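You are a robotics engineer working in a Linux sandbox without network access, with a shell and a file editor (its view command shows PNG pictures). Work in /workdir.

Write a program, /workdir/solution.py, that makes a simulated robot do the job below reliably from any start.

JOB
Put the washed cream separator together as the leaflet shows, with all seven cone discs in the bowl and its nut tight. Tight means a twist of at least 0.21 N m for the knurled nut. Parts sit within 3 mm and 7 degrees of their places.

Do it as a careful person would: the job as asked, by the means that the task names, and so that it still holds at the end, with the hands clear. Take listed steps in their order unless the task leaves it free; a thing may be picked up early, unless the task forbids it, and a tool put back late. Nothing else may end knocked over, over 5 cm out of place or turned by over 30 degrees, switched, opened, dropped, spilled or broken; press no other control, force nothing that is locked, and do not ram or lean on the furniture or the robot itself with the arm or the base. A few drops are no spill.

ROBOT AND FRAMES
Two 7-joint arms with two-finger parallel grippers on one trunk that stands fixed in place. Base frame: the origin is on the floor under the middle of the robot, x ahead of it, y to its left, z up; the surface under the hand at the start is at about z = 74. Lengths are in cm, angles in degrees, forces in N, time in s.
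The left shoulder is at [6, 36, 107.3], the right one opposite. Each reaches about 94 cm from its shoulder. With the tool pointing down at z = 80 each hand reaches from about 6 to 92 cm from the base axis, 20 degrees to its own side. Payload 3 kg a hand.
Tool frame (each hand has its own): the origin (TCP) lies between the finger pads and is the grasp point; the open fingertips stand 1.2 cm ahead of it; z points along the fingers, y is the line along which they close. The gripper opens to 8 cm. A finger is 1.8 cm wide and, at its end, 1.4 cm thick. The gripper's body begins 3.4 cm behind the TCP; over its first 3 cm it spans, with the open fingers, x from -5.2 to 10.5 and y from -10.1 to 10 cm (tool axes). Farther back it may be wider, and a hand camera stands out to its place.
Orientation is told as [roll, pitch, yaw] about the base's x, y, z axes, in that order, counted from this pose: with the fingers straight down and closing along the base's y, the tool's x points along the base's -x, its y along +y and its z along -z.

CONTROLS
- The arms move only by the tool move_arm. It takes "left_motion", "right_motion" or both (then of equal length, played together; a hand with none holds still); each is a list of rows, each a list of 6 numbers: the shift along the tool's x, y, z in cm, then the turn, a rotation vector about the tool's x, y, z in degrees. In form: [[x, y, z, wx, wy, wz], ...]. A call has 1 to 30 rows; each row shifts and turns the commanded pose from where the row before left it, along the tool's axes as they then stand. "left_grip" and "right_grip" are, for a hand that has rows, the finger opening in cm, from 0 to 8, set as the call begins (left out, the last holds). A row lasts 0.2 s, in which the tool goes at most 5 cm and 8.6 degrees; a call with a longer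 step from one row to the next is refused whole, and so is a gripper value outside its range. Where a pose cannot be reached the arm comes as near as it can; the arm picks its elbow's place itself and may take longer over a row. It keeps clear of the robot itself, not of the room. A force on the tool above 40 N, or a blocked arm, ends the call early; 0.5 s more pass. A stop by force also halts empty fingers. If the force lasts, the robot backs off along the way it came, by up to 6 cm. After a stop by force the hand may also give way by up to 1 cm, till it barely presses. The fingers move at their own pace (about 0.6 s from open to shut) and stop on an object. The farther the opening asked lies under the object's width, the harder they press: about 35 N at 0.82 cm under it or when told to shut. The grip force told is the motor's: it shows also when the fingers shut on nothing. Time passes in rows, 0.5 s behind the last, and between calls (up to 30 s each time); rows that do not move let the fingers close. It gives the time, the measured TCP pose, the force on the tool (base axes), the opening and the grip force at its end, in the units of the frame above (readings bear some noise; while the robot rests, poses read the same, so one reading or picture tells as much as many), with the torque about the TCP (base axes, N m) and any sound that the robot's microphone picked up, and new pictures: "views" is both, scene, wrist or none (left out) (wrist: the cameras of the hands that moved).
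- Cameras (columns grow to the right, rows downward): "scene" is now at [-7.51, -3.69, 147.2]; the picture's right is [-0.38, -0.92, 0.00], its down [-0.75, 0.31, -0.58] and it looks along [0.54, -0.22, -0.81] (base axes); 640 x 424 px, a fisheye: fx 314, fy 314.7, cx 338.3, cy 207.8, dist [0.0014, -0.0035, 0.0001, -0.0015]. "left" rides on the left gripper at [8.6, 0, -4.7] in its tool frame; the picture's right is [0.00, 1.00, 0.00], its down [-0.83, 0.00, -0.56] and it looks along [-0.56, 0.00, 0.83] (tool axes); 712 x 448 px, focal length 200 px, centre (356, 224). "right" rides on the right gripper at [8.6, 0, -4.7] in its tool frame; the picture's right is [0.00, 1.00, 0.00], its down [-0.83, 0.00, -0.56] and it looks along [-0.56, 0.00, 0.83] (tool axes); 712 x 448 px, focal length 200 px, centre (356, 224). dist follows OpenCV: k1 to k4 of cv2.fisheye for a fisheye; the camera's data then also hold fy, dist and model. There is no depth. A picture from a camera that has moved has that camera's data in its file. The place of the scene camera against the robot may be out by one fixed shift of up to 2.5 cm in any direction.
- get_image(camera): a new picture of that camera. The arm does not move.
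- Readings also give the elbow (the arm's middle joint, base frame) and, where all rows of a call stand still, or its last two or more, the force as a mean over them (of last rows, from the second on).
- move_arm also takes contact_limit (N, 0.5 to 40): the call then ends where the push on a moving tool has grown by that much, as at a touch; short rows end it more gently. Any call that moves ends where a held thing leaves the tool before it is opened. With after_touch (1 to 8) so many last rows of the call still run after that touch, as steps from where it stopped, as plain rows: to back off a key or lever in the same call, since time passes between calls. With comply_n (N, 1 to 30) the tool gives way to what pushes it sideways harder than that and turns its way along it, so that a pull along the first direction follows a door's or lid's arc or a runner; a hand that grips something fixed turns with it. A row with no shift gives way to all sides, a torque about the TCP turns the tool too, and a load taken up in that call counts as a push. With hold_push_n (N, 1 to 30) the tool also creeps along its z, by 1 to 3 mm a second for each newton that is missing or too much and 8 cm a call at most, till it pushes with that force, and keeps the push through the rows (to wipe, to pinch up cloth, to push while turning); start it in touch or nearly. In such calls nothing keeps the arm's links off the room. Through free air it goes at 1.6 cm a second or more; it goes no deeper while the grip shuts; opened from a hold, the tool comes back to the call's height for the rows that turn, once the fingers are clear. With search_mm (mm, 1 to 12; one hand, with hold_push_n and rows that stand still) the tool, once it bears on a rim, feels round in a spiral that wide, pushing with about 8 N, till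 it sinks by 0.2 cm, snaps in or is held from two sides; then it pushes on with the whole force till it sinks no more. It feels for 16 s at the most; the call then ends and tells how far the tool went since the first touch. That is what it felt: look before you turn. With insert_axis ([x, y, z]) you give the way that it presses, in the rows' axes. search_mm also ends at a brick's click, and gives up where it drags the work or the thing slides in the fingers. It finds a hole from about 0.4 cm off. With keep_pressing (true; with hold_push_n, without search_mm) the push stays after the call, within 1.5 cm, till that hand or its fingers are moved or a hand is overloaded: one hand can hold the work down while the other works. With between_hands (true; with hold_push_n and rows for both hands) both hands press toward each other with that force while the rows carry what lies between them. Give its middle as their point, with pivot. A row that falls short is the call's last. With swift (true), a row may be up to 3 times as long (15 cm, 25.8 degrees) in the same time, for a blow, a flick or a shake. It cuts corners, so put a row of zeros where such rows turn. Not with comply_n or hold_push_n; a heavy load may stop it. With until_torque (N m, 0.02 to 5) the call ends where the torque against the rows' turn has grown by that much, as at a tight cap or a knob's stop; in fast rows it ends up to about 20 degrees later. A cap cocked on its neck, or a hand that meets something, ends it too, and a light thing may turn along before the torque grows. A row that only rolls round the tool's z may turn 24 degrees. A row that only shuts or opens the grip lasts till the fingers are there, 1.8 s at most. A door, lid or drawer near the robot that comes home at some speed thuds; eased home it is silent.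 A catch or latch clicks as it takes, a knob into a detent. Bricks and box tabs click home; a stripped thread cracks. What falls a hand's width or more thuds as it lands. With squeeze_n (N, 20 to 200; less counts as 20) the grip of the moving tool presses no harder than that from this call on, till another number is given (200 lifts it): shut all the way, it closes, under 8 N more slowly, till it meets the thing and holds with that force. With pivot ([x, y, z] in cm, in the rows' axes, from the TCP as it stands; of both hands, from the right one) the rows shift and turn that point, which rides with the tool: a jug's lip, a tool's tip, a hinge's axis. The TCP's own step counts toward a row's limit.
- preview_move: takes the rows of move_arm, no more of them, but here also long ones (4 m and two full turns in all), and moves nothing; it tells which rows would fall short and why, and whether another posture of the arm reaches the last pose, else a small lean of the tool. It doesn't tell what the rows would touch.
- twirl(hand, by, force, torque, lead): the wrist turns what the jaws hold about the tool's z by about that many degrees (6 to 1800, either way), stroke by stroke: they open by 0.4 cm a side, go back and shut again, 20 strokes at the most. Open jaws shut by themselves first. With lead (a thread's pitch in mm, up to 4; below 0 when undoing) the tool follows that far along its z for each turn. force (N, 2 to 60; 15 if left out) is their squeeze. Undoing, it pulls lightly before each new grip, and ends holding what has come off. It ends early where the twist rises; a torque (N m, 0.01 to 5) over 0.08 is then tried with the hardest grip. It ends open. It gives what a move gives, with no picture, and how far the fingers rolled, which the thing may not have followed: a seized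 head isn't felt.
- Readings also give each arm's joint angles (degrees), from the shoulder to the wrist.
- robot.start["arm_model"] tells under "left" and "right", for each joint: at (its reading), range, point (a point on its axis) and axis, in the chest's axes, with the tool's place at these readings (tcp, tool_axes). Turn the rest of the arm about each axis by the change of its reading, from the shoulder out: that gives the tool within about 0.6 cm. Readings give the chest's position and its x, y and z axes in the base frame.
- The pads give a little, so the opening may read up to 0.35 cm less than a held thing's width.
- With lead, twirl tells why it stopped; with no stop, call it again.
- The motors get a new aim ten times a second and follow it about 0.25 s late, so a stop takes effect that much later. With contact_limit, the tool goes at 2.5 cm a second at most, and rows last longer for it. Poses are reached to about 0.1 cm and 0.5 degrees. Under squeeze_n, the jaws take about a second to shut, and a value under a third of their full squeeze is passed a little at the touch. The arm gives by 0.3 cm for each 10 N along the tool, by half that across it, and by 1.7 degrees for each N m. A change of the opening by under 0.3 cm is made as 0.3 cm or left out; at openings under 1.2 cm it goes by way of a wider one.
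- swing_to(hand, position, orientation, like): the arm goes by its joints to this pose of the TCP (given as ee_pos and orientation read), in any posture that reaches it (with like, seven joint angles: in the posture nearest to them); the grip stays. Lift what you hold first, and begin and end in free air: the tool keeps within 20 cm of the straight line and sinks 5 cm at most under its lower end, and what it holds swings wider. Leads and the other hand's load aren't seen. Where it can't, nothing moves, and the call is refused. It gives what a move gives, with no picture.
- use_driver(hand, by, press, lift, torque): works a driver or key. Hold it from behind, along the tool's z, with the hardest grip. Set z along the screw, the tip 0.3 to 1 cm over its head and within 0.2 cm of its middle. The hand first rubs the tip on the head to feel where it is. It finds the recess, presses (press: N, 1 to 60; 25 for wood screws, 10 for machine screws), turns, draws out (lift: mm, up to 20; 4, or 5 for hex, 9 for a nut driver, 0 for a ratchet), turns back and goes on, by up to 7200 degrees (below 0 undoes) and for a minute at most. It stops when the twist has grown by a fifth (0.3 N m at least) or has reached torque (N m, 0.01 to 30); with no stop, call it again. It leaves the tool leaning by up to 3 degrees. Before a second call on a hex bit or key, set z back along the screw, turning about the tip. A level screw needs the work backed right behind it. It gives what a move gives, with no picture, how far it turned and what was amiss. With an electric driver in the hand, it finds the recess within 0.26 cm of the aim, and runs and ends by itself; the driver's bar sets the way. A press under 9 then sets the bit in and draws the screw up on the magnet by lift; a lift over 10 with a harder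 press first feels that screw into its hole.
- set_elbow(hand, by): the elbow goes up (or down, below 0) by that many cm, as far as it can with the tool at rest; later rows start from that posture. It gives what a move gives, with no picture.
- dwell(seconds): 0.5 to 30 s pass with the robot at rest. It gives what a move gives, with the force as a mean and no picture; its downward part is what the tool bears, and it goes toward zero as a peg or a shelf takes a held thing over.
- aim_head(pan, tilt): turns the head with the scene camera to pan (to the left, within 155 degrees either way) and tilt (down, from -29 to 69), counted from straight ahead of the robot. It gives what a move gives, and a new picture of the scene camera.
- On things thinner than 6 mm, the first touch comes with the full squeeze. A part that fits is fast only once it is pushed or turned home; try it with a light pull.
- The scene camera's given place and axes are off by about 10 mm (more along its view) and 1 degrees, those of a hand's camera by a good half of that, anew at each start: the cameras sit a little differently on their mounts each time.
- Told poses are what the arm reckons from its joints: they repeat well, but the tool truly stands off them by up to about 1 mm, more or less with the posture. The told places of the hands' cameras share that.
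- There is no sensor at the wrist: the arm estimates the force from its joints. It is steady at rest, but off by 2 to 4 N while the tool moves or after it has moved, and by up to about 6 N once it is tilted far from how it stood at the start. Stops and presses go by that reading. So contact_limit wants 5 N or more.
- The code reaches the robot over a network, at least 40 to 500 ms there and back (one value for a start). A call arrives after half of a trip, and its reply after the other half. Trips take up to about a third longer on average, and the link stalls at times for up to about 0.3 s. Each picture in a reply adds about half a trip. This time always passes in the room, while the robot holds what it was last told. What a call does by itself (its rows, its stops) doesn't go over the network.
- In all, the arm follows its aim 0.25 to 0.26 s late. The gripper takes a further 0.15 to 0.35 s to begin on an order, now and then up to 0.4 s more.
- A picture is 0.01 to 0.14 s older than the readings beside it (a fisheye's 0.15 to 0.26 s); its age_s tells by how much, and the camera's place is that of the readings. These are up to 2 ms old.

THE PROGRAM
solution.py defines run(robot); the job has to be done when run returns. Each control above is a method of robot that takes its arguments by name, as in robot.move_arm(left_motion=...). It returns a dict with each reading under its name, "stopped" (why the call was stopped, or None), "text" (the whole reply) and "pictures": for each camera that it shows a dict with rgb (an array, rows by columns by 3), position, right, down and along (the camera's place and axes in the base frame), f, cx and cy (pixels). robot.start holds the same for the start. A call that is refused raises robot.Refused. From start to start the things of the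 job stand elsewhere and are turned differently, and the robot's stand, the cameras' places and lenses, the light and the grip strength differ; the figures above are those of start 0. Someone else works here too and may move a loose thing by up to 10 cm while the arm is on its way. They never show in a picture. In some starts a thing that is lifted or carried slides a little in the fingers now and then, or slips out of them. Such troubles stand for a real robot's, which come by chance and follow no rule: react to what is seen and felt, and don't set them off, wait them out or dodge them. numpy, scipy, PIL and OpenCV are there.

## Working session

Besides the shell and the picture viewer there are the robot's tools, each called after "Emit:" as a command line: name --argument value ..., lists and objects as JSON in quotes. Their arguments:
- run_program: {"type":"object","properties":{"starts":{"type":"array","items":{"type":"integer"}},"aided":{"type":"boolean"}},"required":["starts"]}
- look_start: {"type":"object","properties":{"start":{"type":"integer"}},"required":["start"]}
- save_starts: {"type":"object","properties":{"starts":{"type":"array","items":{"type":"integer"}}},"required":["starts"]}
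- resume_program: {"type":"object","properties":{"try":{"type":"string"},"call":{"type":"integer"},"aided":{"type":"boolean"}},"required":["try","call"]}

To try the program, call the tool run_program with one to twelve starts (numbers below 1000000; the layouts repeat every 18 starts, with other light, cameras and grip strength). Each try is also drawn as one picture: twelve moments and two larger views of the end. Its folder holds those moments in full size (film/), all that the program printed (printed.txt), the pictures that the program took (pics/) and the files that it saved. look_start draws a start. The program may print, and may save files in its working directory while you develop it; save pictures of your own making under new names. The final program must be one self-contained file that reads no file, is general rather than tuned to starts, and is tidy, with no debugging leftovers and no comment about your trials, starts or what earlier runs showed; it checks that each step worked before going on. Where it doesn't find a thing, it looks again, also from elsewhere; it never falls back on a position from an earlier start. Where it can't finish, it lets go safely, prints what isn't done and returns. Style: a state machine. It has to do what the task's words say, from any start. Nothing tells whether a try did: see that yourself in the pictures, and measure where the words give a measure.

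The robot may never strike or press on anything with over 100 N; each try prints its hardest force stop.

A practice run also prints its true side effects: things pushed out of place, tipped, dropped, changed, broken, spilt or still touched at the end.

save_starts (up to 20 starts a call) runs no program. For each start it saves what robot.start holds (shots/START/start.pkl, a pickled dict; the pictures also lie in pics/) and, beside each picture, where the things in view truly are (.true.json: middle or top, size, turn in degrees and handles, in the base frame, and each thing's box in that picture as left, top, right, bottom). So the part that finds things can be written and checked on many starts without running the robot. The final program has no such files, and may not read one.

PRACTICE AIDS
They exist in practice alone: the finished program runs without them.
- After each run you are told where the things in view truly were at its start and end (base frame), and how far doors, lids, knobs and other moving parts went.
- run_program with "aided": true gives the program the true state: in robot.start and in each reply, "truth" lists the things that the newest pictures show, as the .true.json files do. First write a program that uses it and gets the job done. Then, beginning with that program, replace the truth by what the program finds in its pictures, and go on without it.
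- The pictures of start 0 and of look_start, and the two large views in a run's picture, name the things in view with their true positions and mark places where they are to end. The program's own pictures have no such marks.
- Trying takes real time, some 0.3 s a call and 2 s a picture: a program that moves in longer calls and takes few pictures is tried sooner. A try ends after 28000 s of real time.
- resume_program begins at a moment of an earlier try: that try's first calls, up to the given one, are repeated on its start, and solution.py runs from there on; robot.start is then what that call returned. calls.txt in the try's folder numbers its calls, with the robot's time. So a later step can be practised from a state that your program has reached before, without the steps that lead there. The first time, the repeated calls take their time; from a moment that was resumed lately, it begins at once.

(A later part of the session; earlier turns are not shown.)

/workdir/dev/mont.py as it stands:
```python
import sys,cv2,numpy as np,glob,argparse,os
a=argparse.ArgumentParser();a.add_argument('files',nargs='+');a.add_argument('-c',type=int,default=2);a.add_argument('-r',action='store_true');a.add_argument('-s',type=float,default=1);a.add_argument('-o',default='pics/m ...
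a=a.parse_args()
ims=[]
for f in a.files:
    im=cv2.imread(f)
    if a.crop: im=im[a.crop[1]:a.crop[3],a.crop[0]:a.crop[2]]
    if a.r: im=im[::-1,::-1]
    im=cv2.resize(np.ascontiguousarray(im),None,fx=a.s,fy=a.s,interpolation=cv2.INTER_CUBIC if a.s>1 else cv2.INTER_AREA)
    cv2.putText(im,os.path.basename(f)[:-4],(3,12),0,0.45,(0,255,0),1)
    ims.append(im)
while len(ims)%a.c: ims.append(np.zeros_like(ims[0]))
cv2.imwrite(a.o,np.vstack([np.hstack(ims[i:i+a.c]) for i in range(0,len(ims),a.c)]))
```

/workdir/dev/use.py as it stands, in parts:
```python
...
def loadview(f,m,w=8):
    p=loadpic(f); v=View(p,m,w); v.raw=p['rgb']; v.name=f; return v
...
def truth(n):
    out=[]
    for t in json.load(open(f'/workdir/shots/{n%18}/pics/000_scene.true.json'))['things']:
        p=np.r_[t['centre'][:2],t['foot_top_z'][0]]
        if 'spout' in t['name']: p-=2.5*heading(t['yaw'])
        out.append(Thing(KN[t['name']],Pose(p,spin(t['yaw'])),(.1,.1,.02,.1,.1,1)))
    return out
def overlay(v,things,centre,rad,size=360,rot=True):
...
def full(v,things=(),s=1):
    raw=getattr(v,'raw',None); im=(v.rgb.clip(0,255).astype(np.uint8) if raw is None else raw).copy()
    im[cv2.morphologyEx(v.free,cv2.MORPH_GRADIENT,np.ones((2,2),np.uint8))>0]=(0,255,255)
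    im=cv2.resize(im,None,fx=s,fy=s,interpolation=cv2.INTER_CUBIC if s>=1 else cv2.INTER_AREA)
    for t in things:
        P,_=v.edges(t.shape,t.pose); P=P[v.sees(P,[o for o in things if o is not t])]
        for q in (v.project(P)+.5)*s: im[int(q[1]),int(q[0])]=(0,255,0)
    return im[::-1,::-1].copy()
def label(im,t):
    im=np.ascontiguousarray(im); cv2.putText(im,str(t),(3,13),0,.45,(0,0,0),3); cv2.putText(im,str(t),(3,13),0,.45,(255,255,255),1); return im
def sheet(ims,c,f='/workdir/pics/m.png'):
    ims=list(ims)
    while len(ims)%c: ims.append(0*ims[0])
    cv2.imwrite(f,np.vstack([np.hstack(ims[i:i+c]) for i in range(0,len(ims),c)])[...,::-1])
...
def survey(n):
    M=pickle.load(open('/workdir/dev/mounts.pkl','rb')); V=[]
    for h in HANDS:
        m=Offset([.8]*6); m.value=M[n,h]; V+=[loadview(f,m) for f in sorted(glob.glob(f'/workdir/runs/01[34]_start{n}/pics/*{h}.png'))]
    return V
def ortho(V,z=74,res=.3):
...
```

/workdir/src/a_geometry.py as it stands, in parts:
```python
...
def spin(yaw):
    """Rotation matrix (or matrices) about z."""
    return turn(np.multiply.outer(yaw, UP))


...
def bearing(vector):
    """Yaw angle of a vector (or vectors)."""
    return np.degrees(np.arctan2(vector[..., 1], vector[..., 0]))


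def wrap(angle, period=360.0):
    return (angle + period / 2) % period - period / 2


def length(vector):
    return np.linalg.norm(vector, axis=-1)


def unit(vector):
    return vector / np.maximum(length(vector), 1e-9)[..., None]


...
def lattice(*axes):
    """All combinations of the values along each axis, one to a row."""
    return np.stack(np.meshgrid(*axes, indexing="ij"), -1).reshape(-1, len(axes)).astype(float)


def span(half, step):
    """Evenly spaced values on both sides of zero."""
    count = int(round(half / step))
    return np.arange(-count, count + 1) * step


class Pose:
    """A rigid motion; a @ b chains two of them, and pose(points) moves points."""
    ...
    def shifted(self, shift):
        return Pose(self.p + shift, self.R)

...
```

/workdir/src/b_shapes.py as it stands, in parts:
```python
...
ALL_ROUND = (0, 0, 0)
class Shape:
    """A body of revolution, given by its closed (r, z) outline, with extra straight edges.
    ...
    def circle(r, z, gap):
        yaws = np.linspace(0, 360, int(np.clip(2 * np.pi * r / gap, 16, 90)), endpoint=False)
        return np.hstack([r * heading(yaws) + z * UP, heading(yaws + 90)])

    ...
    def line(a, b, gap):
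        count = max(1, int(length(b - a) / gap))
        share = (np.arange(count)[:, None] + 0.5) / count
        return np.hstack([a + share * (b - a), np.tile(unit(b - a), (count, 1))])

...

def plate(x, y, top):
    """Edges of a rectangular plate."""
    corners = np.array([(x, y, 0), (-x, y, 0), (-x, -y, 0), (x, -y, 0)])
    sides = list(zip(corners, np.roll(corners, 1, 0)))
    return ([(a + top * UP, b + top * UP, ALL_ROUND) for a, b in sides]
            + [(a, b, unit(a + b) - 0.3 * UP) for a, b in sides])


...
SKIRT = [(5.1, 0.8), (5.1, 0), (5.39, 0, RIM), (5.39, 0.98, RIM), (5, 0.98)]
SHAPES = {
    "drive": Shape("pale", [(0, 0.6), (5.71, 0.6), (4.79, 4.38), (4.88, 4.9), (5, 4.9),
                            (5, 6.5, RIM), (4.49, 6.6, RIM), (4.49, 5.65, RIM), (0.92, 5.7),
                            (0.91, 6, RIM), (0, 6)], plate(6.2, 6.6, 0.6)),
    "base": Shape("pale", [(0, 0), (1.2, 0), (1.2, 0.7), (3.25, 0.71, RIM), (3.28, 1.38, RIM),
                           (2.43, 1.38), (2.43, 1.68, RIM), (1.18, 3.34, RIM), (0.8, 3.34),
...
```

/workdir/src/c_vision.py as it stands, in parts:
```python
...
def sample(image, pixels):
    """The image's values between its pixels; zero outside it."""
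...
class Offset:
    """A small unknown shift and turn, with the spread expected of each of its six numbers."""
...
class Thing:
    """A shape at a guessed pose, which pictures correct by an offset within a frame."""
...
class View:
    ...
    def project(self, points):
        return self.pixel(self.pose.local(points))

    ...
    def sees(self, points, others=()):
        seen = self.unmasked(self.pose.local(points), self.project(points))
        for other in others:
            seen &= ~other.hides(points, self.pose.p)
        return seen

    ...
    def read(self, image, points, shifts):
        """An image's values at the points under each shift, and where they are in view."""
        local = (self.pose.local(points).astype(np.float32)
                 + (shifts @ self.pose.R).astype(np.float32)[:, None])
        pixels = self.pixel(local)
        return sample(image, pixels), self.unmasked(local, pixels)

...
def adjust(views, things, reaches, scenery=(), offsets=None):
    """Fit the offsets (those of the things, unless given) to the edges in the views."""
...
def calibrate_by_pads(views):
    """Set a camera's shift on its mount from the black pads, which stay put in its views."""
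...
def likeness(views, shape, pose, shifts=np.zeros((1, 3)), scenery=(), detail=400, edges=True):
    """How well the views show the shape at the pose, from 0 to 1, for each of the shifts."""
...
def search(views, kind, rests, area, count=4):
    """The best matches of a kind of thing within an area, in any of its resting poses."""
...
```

View /workdir/pics/m.png

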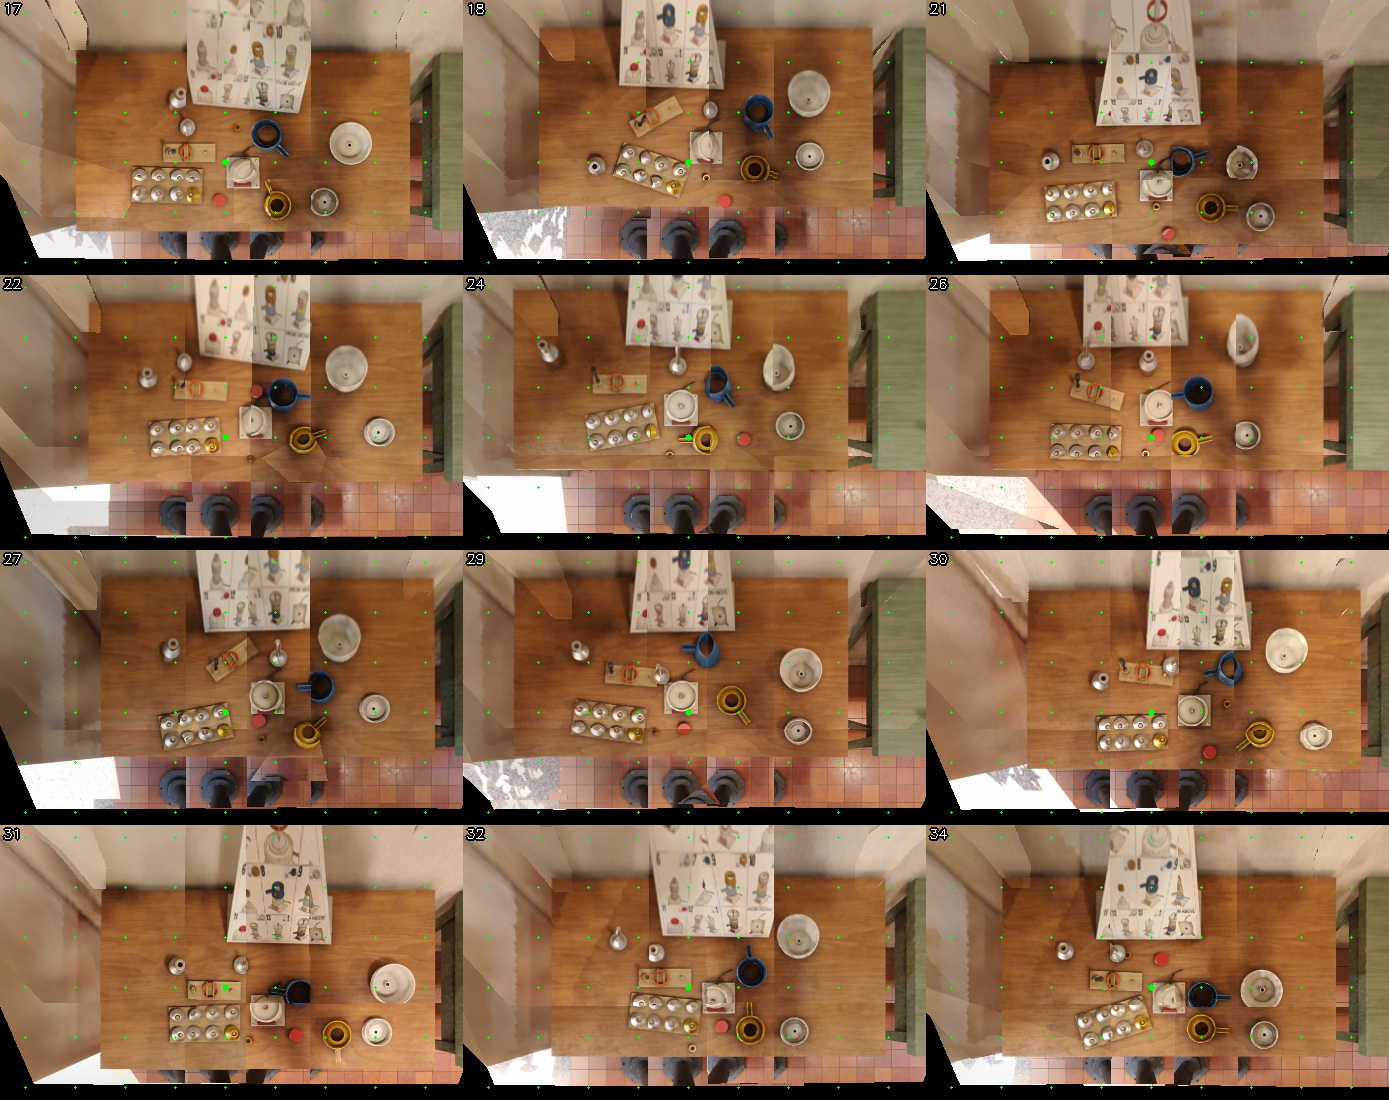

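```bash
cd /workdir && cat > /tmp/a.py <<'E'
exec(open('/workdir/dev/use.py').read())
from scipy.optimize import minimize
V=survey(21)
def lines(w,h,a,z0):
    up=np.array([np.sin(np.radians(a)),0,np.cos(np.radians(a))]); A=np.array([0,w/2,z0]);B=np.array([0,-w/2,z0])
    return [(A,B),(A,A+h*up),(B,B+h*up),(A+h*up,B+h*up)]
def score(x,sig):
    P=Pose([x[0],x[1],74],spin(x[2])); E=np.vstack([Shape.line(a,b,.5) for a,b in lines(*x[3:])]); s=0
    for v in V:
        u=v.project(P(E[:,:3])); t=unit(v.project(P(E[:,:3]+.01*E[:,3:]))-u); nx,ny=-t[:,1],t[:,0]
        g=sample(v.g[sig],u); s+=((g[:,0]*(nx*nx-ny*ny)+g[:,1]*2*nx*ny)*v.sees(P(E[:,:3]))).mean()
    return -s
for v in V: v.g={s:cv2.GaussianBlur(v.grain,(0,0),s) for s in(4,2,1,.3)}
for a in(20,24,28,32):
  x=np.array([75,1,0,42,29.7,a,.2])
  for s in(4,2,1,.3):
    r=minimize(score,x,args=(s,),method='Nelder-Mead',options=dict(initial_simplex=np.vstack([x,x+np.eye(7)*s/4]),maxfev=400)); x=r.x
  print(x,r.fun)
E
python3 /tmp/a.py; python3 dev/mont.py runs/013_start21/pics/00[45]_right.png runs/013_start31/pics/00[45]_right.png -r
```

```text
[74.92  1.24  0.68 42.15 30.06 29.73  0.39] -4.544162380349476
[74.88  1.24  0.7  42.13 30.03 29.98  0.47] -4.553294307215252
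[74.9   1.24  0.67 42.11 30.04 29.83  0.43] -4.547562227879091
[74.88  1.24  0.7  42.13 30.03 30.    0.47] -4.553741617748414
```

View /workdir/pics/m.png

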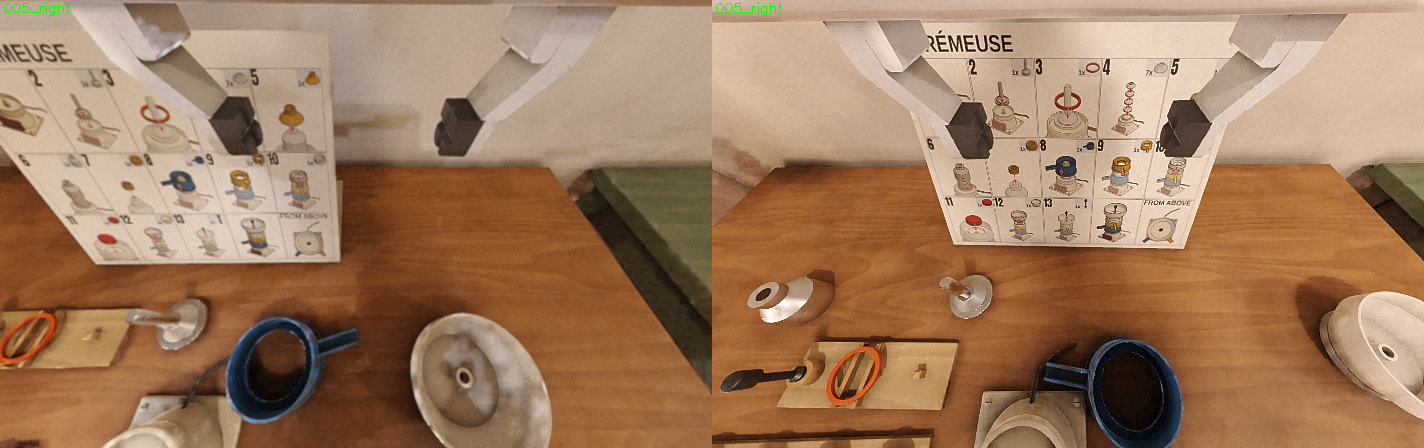

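```bash
cd /workdir && ls runs/012_start1/film; python3 dev/mont.py runs/012_start1/pics/{238,272}_left.png runs/011_start1/pics/201_left.png runs/009_start1/pics/177_right.png -r
```

```text
00_354s.png
01_399s.png
02_399s.png
03_423s.png
04_447s.png
05_447s.png
06_471s.png
07_471s.png
08_497s.png
09_524s.png
10_524s.png
11_551s.png
```

View /workdir/pics/m.png

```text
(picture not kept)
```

View /workdir/runs/012_start1/film.png

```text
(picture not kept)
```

```bash
cd /workdir && wc -l src/*.py && sed -n '/^class View/,/^def motion_rows/p' src/c_vision.py | head -75
```

```text
  112 src/a_geometry.py
  127 src/b_shapes.py
  298 src/c_vision.py
  537 total
class View:
    """One picture of a hand camera."""

    def __init__(self, picture, mount, opening):
        axes = np.array([picture["right"], picture["down"], picture["along"]], float).T
        left, _, right = np.linalg.svd(axes)
        self.told = Pose(picture["position"], left @ right)
        self.focal = picture["f"]
        self.centre = np.array([picture["cx"], picture["cy"]], np.float32) - 0.5
        self.mount, self.opening = mount, opening
        self.drift = Offset([0.03] * 3 + [0.05] * 3)
        self.rgb = cv2.GaussianBlur(np.asarray(picture["rgb"], np.float32), (0, 0), 0.7)
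        self.gx = cv2.Scharr(self.rgb, cv2.CV_32F, 1, 0) / 32
        self.gy = cv2.Scharr(self.rgb, cv2.CV_32F, 0, 1) / 32
        xx, yy, xy = ((a * b).sum(2) for a, b in
                      ((self.gx, self.gx), (self.gy, self.gy), (self.gx, self.gy)))
        strength = np.sqrt(xx + yy) + 1e-3
        weight = 1 / (strength ** 2 + 7.0 ** 2)
        self.grain = cv2.GaussianBlur(np.dstack([(xx - yy) * weight, 2 * xy * weight]), (0, 0), 0.8)
        self.tints = {}
        self.update()
        self.mask_hand()

    def update(self):
        self.pose = self.told @ self.drift.pose @ self.mount.pose

    def pixel(self, local):
        return self.focal * local[..., :2] / np.maximum(local[..., 2:], 0.5) + self.centre

    def project(self, points):
        return self.pixel(self.pose.local(points))

    def mask_hand(self):
        """Mark the pixels: 2 where they are free, 1 where they show the camera's own hand."""
        lens = LENS @ self.mount.pose
        blocks = [(block + [0, self.opening / 2, 0]) * [1, side, 1]
                  for block in FINGER_BLOCKS for side in (-1, 1)] + [PALM_BLOCK]
        free = np.zeros(self.rgb.shape[:2], np.uint8)
        free[2:-2, 2:-2] = 2
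        for block in blocks:
            corners = self.pixel(lens.local(block)).round().astype(np.int32)
            cv2.fillConvexPoly(free, cv2.convexHull(corners), 1)
        self.free = cv2.erode(free, np.ones((3, 3), np.uint8))

    def unmasked(self, local, pixels):
        nearer = (local + self.mount.value[:3]) @ LENS.R[0] + LENS.p[0] > 0.9
        return (sample(self.free, pixels) + nearer >= 2) & (local[..., 2] > 2)

    def sees(self, points, others=()):
        seen = self.unmasked(self.pose.local(points), self.project(points))
        for other in others:
            seen &= ~other.hides(points, self.pose.p)
        return seen

    def edges(self, shape, pose):
        """A shape's visible edge points, with their normals in the picture."""
        points, tangents = shape.visible_edges(pose.local(self.pose.p))
        along = unit(self.project(pose(points + 0.01 * tangents)) - self.project(pose(points)))
        return pose(points), along[:, ::-1] * [-1, 1]

    def tint(self, colour):
        if colour not in self.tints:
            self.tints[colour] = tint(self.rgb, colour)
        return self.tints[colour]

    def read(self, image, points, shifts):
        """An image's values at the points under each shift, and where they are in view."""
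        local = (self.pose.local(points).astype(np.float32)
                 + (shifts @ self.pose.R).astype(np.float32)[:, None])
        pixels = self.pixel(local)
        return sample(image, pixels), self.unmasked(local, pixels)

    def edge_gaps(self, points, normals, reach):
        """Distance in pixels from each point to an edge along its normal, and trust in it."""
        steps = span(reach + 0.5, 0.5)
```

```bash
cd /workdir && python3 - <<'E'
s=open('src/b_shapes.py').read()
s=s.replace('''def plate(x, y, top):''','''class Sheet(Shape):
    """The leaflet, which leans back from the middle of its lower edge."""

    def __init__(self):
        left, right, rise = np.array([[0, 21.05, 0.47], [0, -21.05, 0.47], [15, 0, 26]])
        ends = [(left, right), (left, left + rise), (right, right + rise),
                (left + rise, right + rise)]
        super().__init__("pale", [(0, 0), (0.5, 0), (0, 0.1)], [(a, b, ALL_ROUND) for a, b in ends])
        self.skin = lattice([1], span(19, 1), [2.2])


def plate(x, y, top):''')
s=s.replace('SHAPES = {\n','SHAPES = {\n    "leaflet": Sheet(),\n')
s=s.rstrip('\n')+'''

# The leaflet's steps, each with the height of the part's foot over the table when it is home.
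STEPS = ([("base", 6.0), ("ring", 7.4)] + [("disc", 8.05 + 0.4 * i) for i in range(7)]
         + [("neck", 10.85), ("hood", 7.9), ("nut", 14.0), ("milk", 5.9), ("cream", 10.9),
            ("chamber", 14.6), ("float", 15.7), ("vat", 17.3), ("stopper", 19.4)])
SPOUT_YAW = {"milk": 135.0, "cream": -135.0}
RACK_HEIGHT = {"ring": 1.9, "disc": 2.1, "neck": 2.1, "stopper": 1.1}
BOARD = 1.0
POST_TOP = TABLE + 15.2


'''
open('src/b_shapes.py','w').write(s)
E
cat > src/d_scene.py <<'E'
# ---------------------------------------------------------------------------- the scene


def column(pose, half, radius, top):
    """An obstacle that stands on the table: a rounded box, as one row of numbers."""
    return [*pose.p[:2], *pose.R[:2, 0], *half, radius, top]


def columns_of(thing):
    """A few columns that cover a thing in its present pose."""
    pose, shape = thing.pose, thing.shape
    corners = np.vstack([shape.outline, np.mean(shape.sides, 1)])
    centres = pose(corners[:, 1:] * UP)
    tops = centres[:, 2] + corners[:, 0] * np.sin(np.radians(pose.tilt))
    kept = []
    for i in np.argsort(-tops - corners[:, 0]):
        if not any(tops[j] > tops[i] - 0.2 and corners[j, 0] + 0.2
                   > corners[i, 0] + length(centres[i, :2] - centres[j, :2]) for j in kept):
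            kept.append(i)
    columns = [column(Pose(centres[i]), (0, 0), corners[i, 0], tops[i]) for i in kept]
    if thing.kind in SPOUT_YAW:
        for point in pose(lattice([5.9, 7.1, 8.3, 9.5], [0], [3.5])):
            columns.append(column(Pose(point), (0, 0), 1.1, point[2]))
    if thing.kind == "drive":
        columns += [column(pose, (6.2, 6.6), 0, TABLE + 0.8),
                    column(pose @ Pose([-5.2, 0, 0]), (0.8, 3.2), 0, TABLE + 3.4)]
    return columns


def clearance(balls, columns):
    """Distance from each ball (x, y, z, radius) to the nearest of the columns."""
    nearest = np.full(balls.shape[:-1], 50.0, np.float32)
    px, py, pz, size = np.moveaxis(balls.astype(np.float32), -1, 0)
    for x, y, cos, sin, half_x, half_y, radius, top in np.array(columns, np.float32):
        a = abs((px - x) * cos + (py - y) * sin) - half_x
        b = abs((py - y) * cos - (px - x) * sin) - half_y
        nearest = np.minimum(nearest, outside(outside(a, b) - radius, pz - top))
    return nearest - size


def outside(a, b):
    """Signed distance to a corner, given the signed distances to its two faces."""
    return np.where((a > 0) & (b > 0), np.sqrt(a * a + b * b), np.maximum(a, b))


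def best_pose(views, kind, poses, shifts=np.zeros((1, 3)), scenery=()):
    """The pose and shift under which the views show the kind best."""
    scores = np.array([likeness(views, SHAPES[kind], pose, shifts, scenery, 150) for pose in poses])
    i, j = np.unravel_index(scores.argmax(), scores.shape)
    return poses[i].shifted(shifts[j])


def best_yaw(views, thing, yaws):
    """The thing, turned about its axis so that its straight edges match the views."""
    shape, near = thing.shape, sorted(views, key=lambda v: length(v.pose.p - thing.pose.p))[:5]
    poses = [thing.pose @ Pose(R=spin(yaw)) for yaw in yaws]
    pose = max(poses, key=lambda pose: likeness(near, shape, pose, detail=2000)[0])
    turned = Thing(thing.kind, pose, thing.offset.spread)
    adjust(near, [turned], (3, 2, 1.5))
    turned.score = likeness(near, shape, turned.pose)[0]
    return turned


class Scene:
    """Where everything stands: the drive, the loose parts, the stack and the furniture."""

    AREA = ((22, 118), (-90, 78))

    def __init__(self):
        self.drive = self.leaflet = None
        self.loose, self.stack = [], []
        self.boards, self.furniture = [], []
        self.rails = 0.0

    @property
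    def things(self):
        return [self.drive] + self.stack + self.loose

    def others(self, thing):
        return [other for other in self.things if other is not thing]

    def columns(self, things):
        return self.boards + self.furniture + [c for thing in things for c in columns_of(thing)]

    def seat(self, kind, height):
        return Pose(self.drive.pose.p + height * UP, spin(self.drive.pose.yaw + SPOUT_YAW.get(kind, 0)))

    def on_table(self, points, margin):
        local = self.drive.pose.local(points)
        return (abs(local[..., :2] - [11.7, 0]) < np.array([35.5, 66.3]) - margin).all(-1)

    def missing(self):
        """The kinds of the things that have not been found."""
        wanted = ["drive"] * (self.drive is None) + [kind for kind, _ in STEPS]
        for thing in self.loose + self.stack:
            wanted.remove(thing.kind)
        return wanted

    def find_parts(self, views):
        """Find the drive and the parts; where two claim one place, the better match wins."""
        self.drive, self.loose = None, []
        candidates = []
        for kind in dict.fromkeys(self.missing()):
            heights = [RACK_HEIGHT[kind]] if kind in RACK_HEIGHT else [0, BOARD]
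            rests = [Pose((TABLE + z) * UP) for z in heights[:1 + (SHAPES[kind].radius < 4)]]
            candidates += search(views, kind, rests, self.AREA, 10 if kind == "disc" else 4)
        taken = []
        for thing in sorted(candidates, key=lambda thing: -thing.score):
            apart = all(length((thing.pose.p - other.pose.p)[:2])
                        > 0.7 * (thing.shape.radius + other.shape.radius) for other in taken)
            if apart and thing.score > 0.2 and thing.kind in self.missing():
                taken.append(thing)
                if thing.kind == "drive":
                    self.drive = best_yaw(views, thing, span(42, 3))
                elif thing.kind in SPOUT_YAW:
                    self.loose.append(best_yaw(views, thing, span(180, 3)))
                else:
                    self.loose.append(thing)

    def calibrate(self, views):
        """Fit the cameras' mounts and the places of all things to one another."""
        for thing in self.loose:
            if thing.kind == "base":
                thing.offset.spread[2:5] = 0.5, 4, 4
        mounts = list({id(view.mount): view.mount for view in views}.values())
        offsets = mounts + [thing.offset for thing in self.things]
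        adjust(views, self.things, (3, 2, 2), offsets=offsets)
        adjust(views, self.things, (2, 1.5, 1.5), offsets=offsets + [v.drift for v in views])

    def find_furniture(self, views):
        """Place the leaflet, the walls and the two draining boards."""
        poses = [self.drive.pose @ Pose([26, 0, 0], spin(yaw)) for yaw in span(24, 1.5)]
        pose = best_pose(views, "leaflet", poses, lattice(span(14, 0.35), span(24, 8), [0]))
        pose = best_pose(views, "leaflet", [pose], lattice([0], span(20, 0.3), [0]) @ pose.R.T)
        self.leaflet = Thing("leaflet", pose)
        adjust(views, [self.leaflet], (3, 2))
        pose = self.leaflet.pose
        self.furniture = [column(pose @ Pose([(x + 17) / 2, 0, 0]), ((17 - x) / 2, 21.1), 0,
                                 TABLE + 3.1 + x * 1.73) for x in np.arange(0, 15, 1.5)]
        self.furniture += [column(self.drive.pose @ Pose([0, 77, 0]), (80, 10), 0, 300),
                           column(self.drive.pose @ Pose([58, 0, 0]), (10, 80), 0, 300)]
        pegs = np.array([thing.pose.p for thing in self.loose if thing.kind in ("disc", "neck")])
        centre, size, yaw = cv2.minAreaRect(pegs[:, :2].astype(np.float32))
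        ring, stopper = (next(thing.pose.p for thing in self.loose if thing.kind == kind)
                         for kind in ("ring", "stopper"))
        self.rails = float(bearing(ring - stopper)) + 90
        self.boards = [column(Pose([*centre, 0], spin(yaw)), np.array(size) / 2 + 3.7, 0, TABLE + BOARD),
                       column(Pose(ring + 1.2 * unit(ring - stopper), spin(self.rails)),
                              (3.8, 10.6), 0, TABLE + BOARD)]
        self.furniture += [column(Pose(peg), (0, 0), 0.8, TABLE + 4.5) for peg in pegs]
        self.furniture.append(column(Pose(stopper), (0, 0), 1.4, TABLE + 2.7))


E
cat > dev/t_scene.py <<'E'
exec(open('/workdir/dev/use.py').read())
def drawcols(im,cols,res):
    for x,y,c,s,hx,hy,r,top in cols:
        f=lambda p:(int((90-p[1])/res),int((125-p[0])/res))
        if hx==0: cv2.circle(im,f((x,y)),int(r/res),(0,255,0),1)
        else: cv2.polylines(im,[np.array([f((x+a*hx*c-b*hy*s,y+a*hx*s+b*hy*c)) for a,b in((1,1),(1,-1),(-1,-1),(-1,1))])],True,(0,255,255))
    return im
ims=[]
for d in sorted(glob.glob('runs/01[34]_*')):
  n=int(d.split('start')[1]); T=truth(n); V=[]
  if len(sys.argv)>1 and str(n) not in sys.argv: continue
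  for h in HANDS:
    m=Offset([.8]*3+[.5]*3); v=[loadview(f,m) for f in sorted(glob.glob(d+f'/pics/*{h}.png'))]
    calibrate_by_pads(v); V+=v
  t0=time.time(); S=Scene(); S.find_parts(V); t1=time.time()
  if S.missing(): print(n,'missing',S.missing()); continue
  S.calibrate(V); t2=time.time(); S.find_furniture(V)
  E=np.array([min((f.pose.p-t.pose.p for f in S.loose if f.kind==t.kind),key=length) for t in T])
  Y=[wrap(f.pose.yaw-t.pose.yaw) for t in T for f in S.loose if f.kind==t.kind in SPOUT_YAW]
  b=[f for f in S.loose if f.kind=='base'][0]; w=min(S.loose,key=lambda t:t.score)
  print(n,'drive',S.drive.pose.p[:2],round(S.drive.pose.yaw,1),'mean',E.mean(0),'max',abs(E-E.mean(0)).max(0),np.array(Y),'base',round(b.pose.p[2],2),round(b.pose.tilt,1),w.kind,round(w.score,2),'leaf',S.drive.pose.local(S.leaflet.pose.p)[:2],round(S.leaflet.pose.yaw),np.diff([t0,t1,t2,time.time()]).round())
  pickle.dump(dict(things=[(t.kind,t.pose.p,t.pose.R) for t in S.things],boards=S.boards,furniture=S.furniture,rails=S.rails),open(f'dev/scene{n%18}.pkl','wb'))
  ims.append(label(drawcols(ortho(V,75,.35),S.columns(S.things),.35)[40:290,70:470],n))
sheet(ims,3)
E
python3 dev/t_scene.py
```

```text
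17 missing ['stopper']
18 drive [65.87 -7.04] -0.0 mean [-0.12 -0.02 -0.  ] max [0.08 0.09 0.02] [0.17 0.13] base 73.98 0.2 stopper 0.28 leaf [23.85 13.75] -2 [46.  1.  3.]
21 drive [51.19 -1.86] -0.1 mean [-0.06 -0.02  0.01] max [0.3  0.3  0.08] [-1.99 -0.19] base 74.09 0.2 stopper 0.44 leaf [23.67  3.19] 0 [45.  1.  3.]
22 missing ['stopper']
24 drive [70.95  3.32] 0.1 mean [-0.04  0.32  0.  ] max [0.08 0.07 0.02] [-0.16 -0.22] base 73.98 1.0 stopper 0.28 leaf [25.04  1.14] -2 [48.  1.  3.]
26 missing ['stopper']
27 drive [ 65.83 -16.98] -0.0 mean [-0.15  0.03  0.  ] max [0.07 0.12 0.02] [ 0.38 -0.05] base 74.03 0.3 stopper 0.3 leaf [26.65  4.28] 2 [44.  1.  3.]
29 drive [65.97  2.71] 0.1 mean [-0.05 -0.23  0.03] max [0.12 0.23 0.35] [0.22 1.53] base 74.08 4.2 stopper 0.27 leaf [26.1  -0.57] 1 [45.  1.  3.]
30 missing ['stopper']
31 drive [ 50.84 -17.38] 0.1 mean [-0.29 -0.27 -0.  ] max [0.2  0.16 0.06] [0.53 0.48] base 73.93 0.2 stopper 0.3 leaf [26.72 -4.33] -1 [42.  1.  3.]
32 missing ['nut']
34 drive [55.86 -7.07] 0.1 mean [-0.13 -0.09  0.03] max [0.23 0.49 0.47] [0.22 0.34] base 74.2 5.1 nut 0.33 leaf [23.23  8.2 ] 0 [46.  1.  3.]
```

View /workdir/pics/m.png

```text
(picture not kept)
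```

```bash
cd /workdir && cat > /tmp/a.py <<'E'
exec(open('/workdir/dev/use.py').read())
ims=[]
for n in (17,22,26,30):
    V=survey(n); r=[t for t in truth(n) if t.kind=='ring'][0]; p=r.pose([-6.8,0,-.8]); V=sorted(V,key=lambda v:length(v.pose.p-p))[:4]
    t=Thing('stopper',best_pose(V,'stopper',[Pose(p)],lattice(span(1,.1),span(1,.1),[0]))); adjust(V,[t],(2,1.5))
    print(n,r.pose.local(t.pose.p),likeness(V,t.shape,t.pose),likeness(V,t.shape,t.pose,edges=False))
    for v in V[:2]:
        c=sample(v.rgb,v.project(t.pose(lattice([0],[0],[3,4,6.5,7])))); l=np.log(c+8); print('  ',c.max(1),l[:,0]-l[:,2]); ims.append(overlay(v,[t],t.middle,5,240))
V=survey(32)
for t in search(V,'nut',[Pose([0,0,74]),Pose([0,0,75])],Scene.AREA,6): print(t.pose.p,t.score)
sheet(ims,4)
E
python3 /tmp/a.py
```

```text
17 [-6.81 -0.02 -0.81] [0.24] [0.26]
   [131.99 106.41  85.31  80.93] [0.23 0.28 0.34 0.35]
   [53.39 50.07 78.73 77.38] [0.88 0.91 0.4  0.39]
22 [-6.73 -0.07 -0.8 ] [0.26] [0.34]
   [46.47 55.45 66.81 68.57] [1.06 1.02 0.41 0.4 ]
   [54.89 54.74 59.43 56.11] [0.89 0.97 0.39 0.4 ]
26 [-6.8  -0.03 -0.8 ] [0.27] [0.31]
   [49.98 54.01 79.41 67.23] [1.16 1.15 0.39 0.45]
   [42.69 41.1  51.55 75.26] [0.85 0.87 0.55 0.42]
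30 [-6.72 -0.05 -0.8 ] [0.27] [0.33]
   [64.69 70.79 97.3  76.19] [0.83 0.83 0.32 0.39]
   [46.62 50.03 53.32 62.21] [0.78 0.8  0.43 0.4 ]
[36.19 -1.37 74.  ] 0.49939408599924995
[44.36  0.65 75.  ] 0.31763208305934826
[46.62 -0.66 74.  ] 0.2375631176094723
[44.62 -1.43 74.  ] 0.21216209678006293
[ 49.65 -24.74  74.  ] 0.15885568213182422
[ 44.85 -21.94  74.  ] 0.12153773614735709
```

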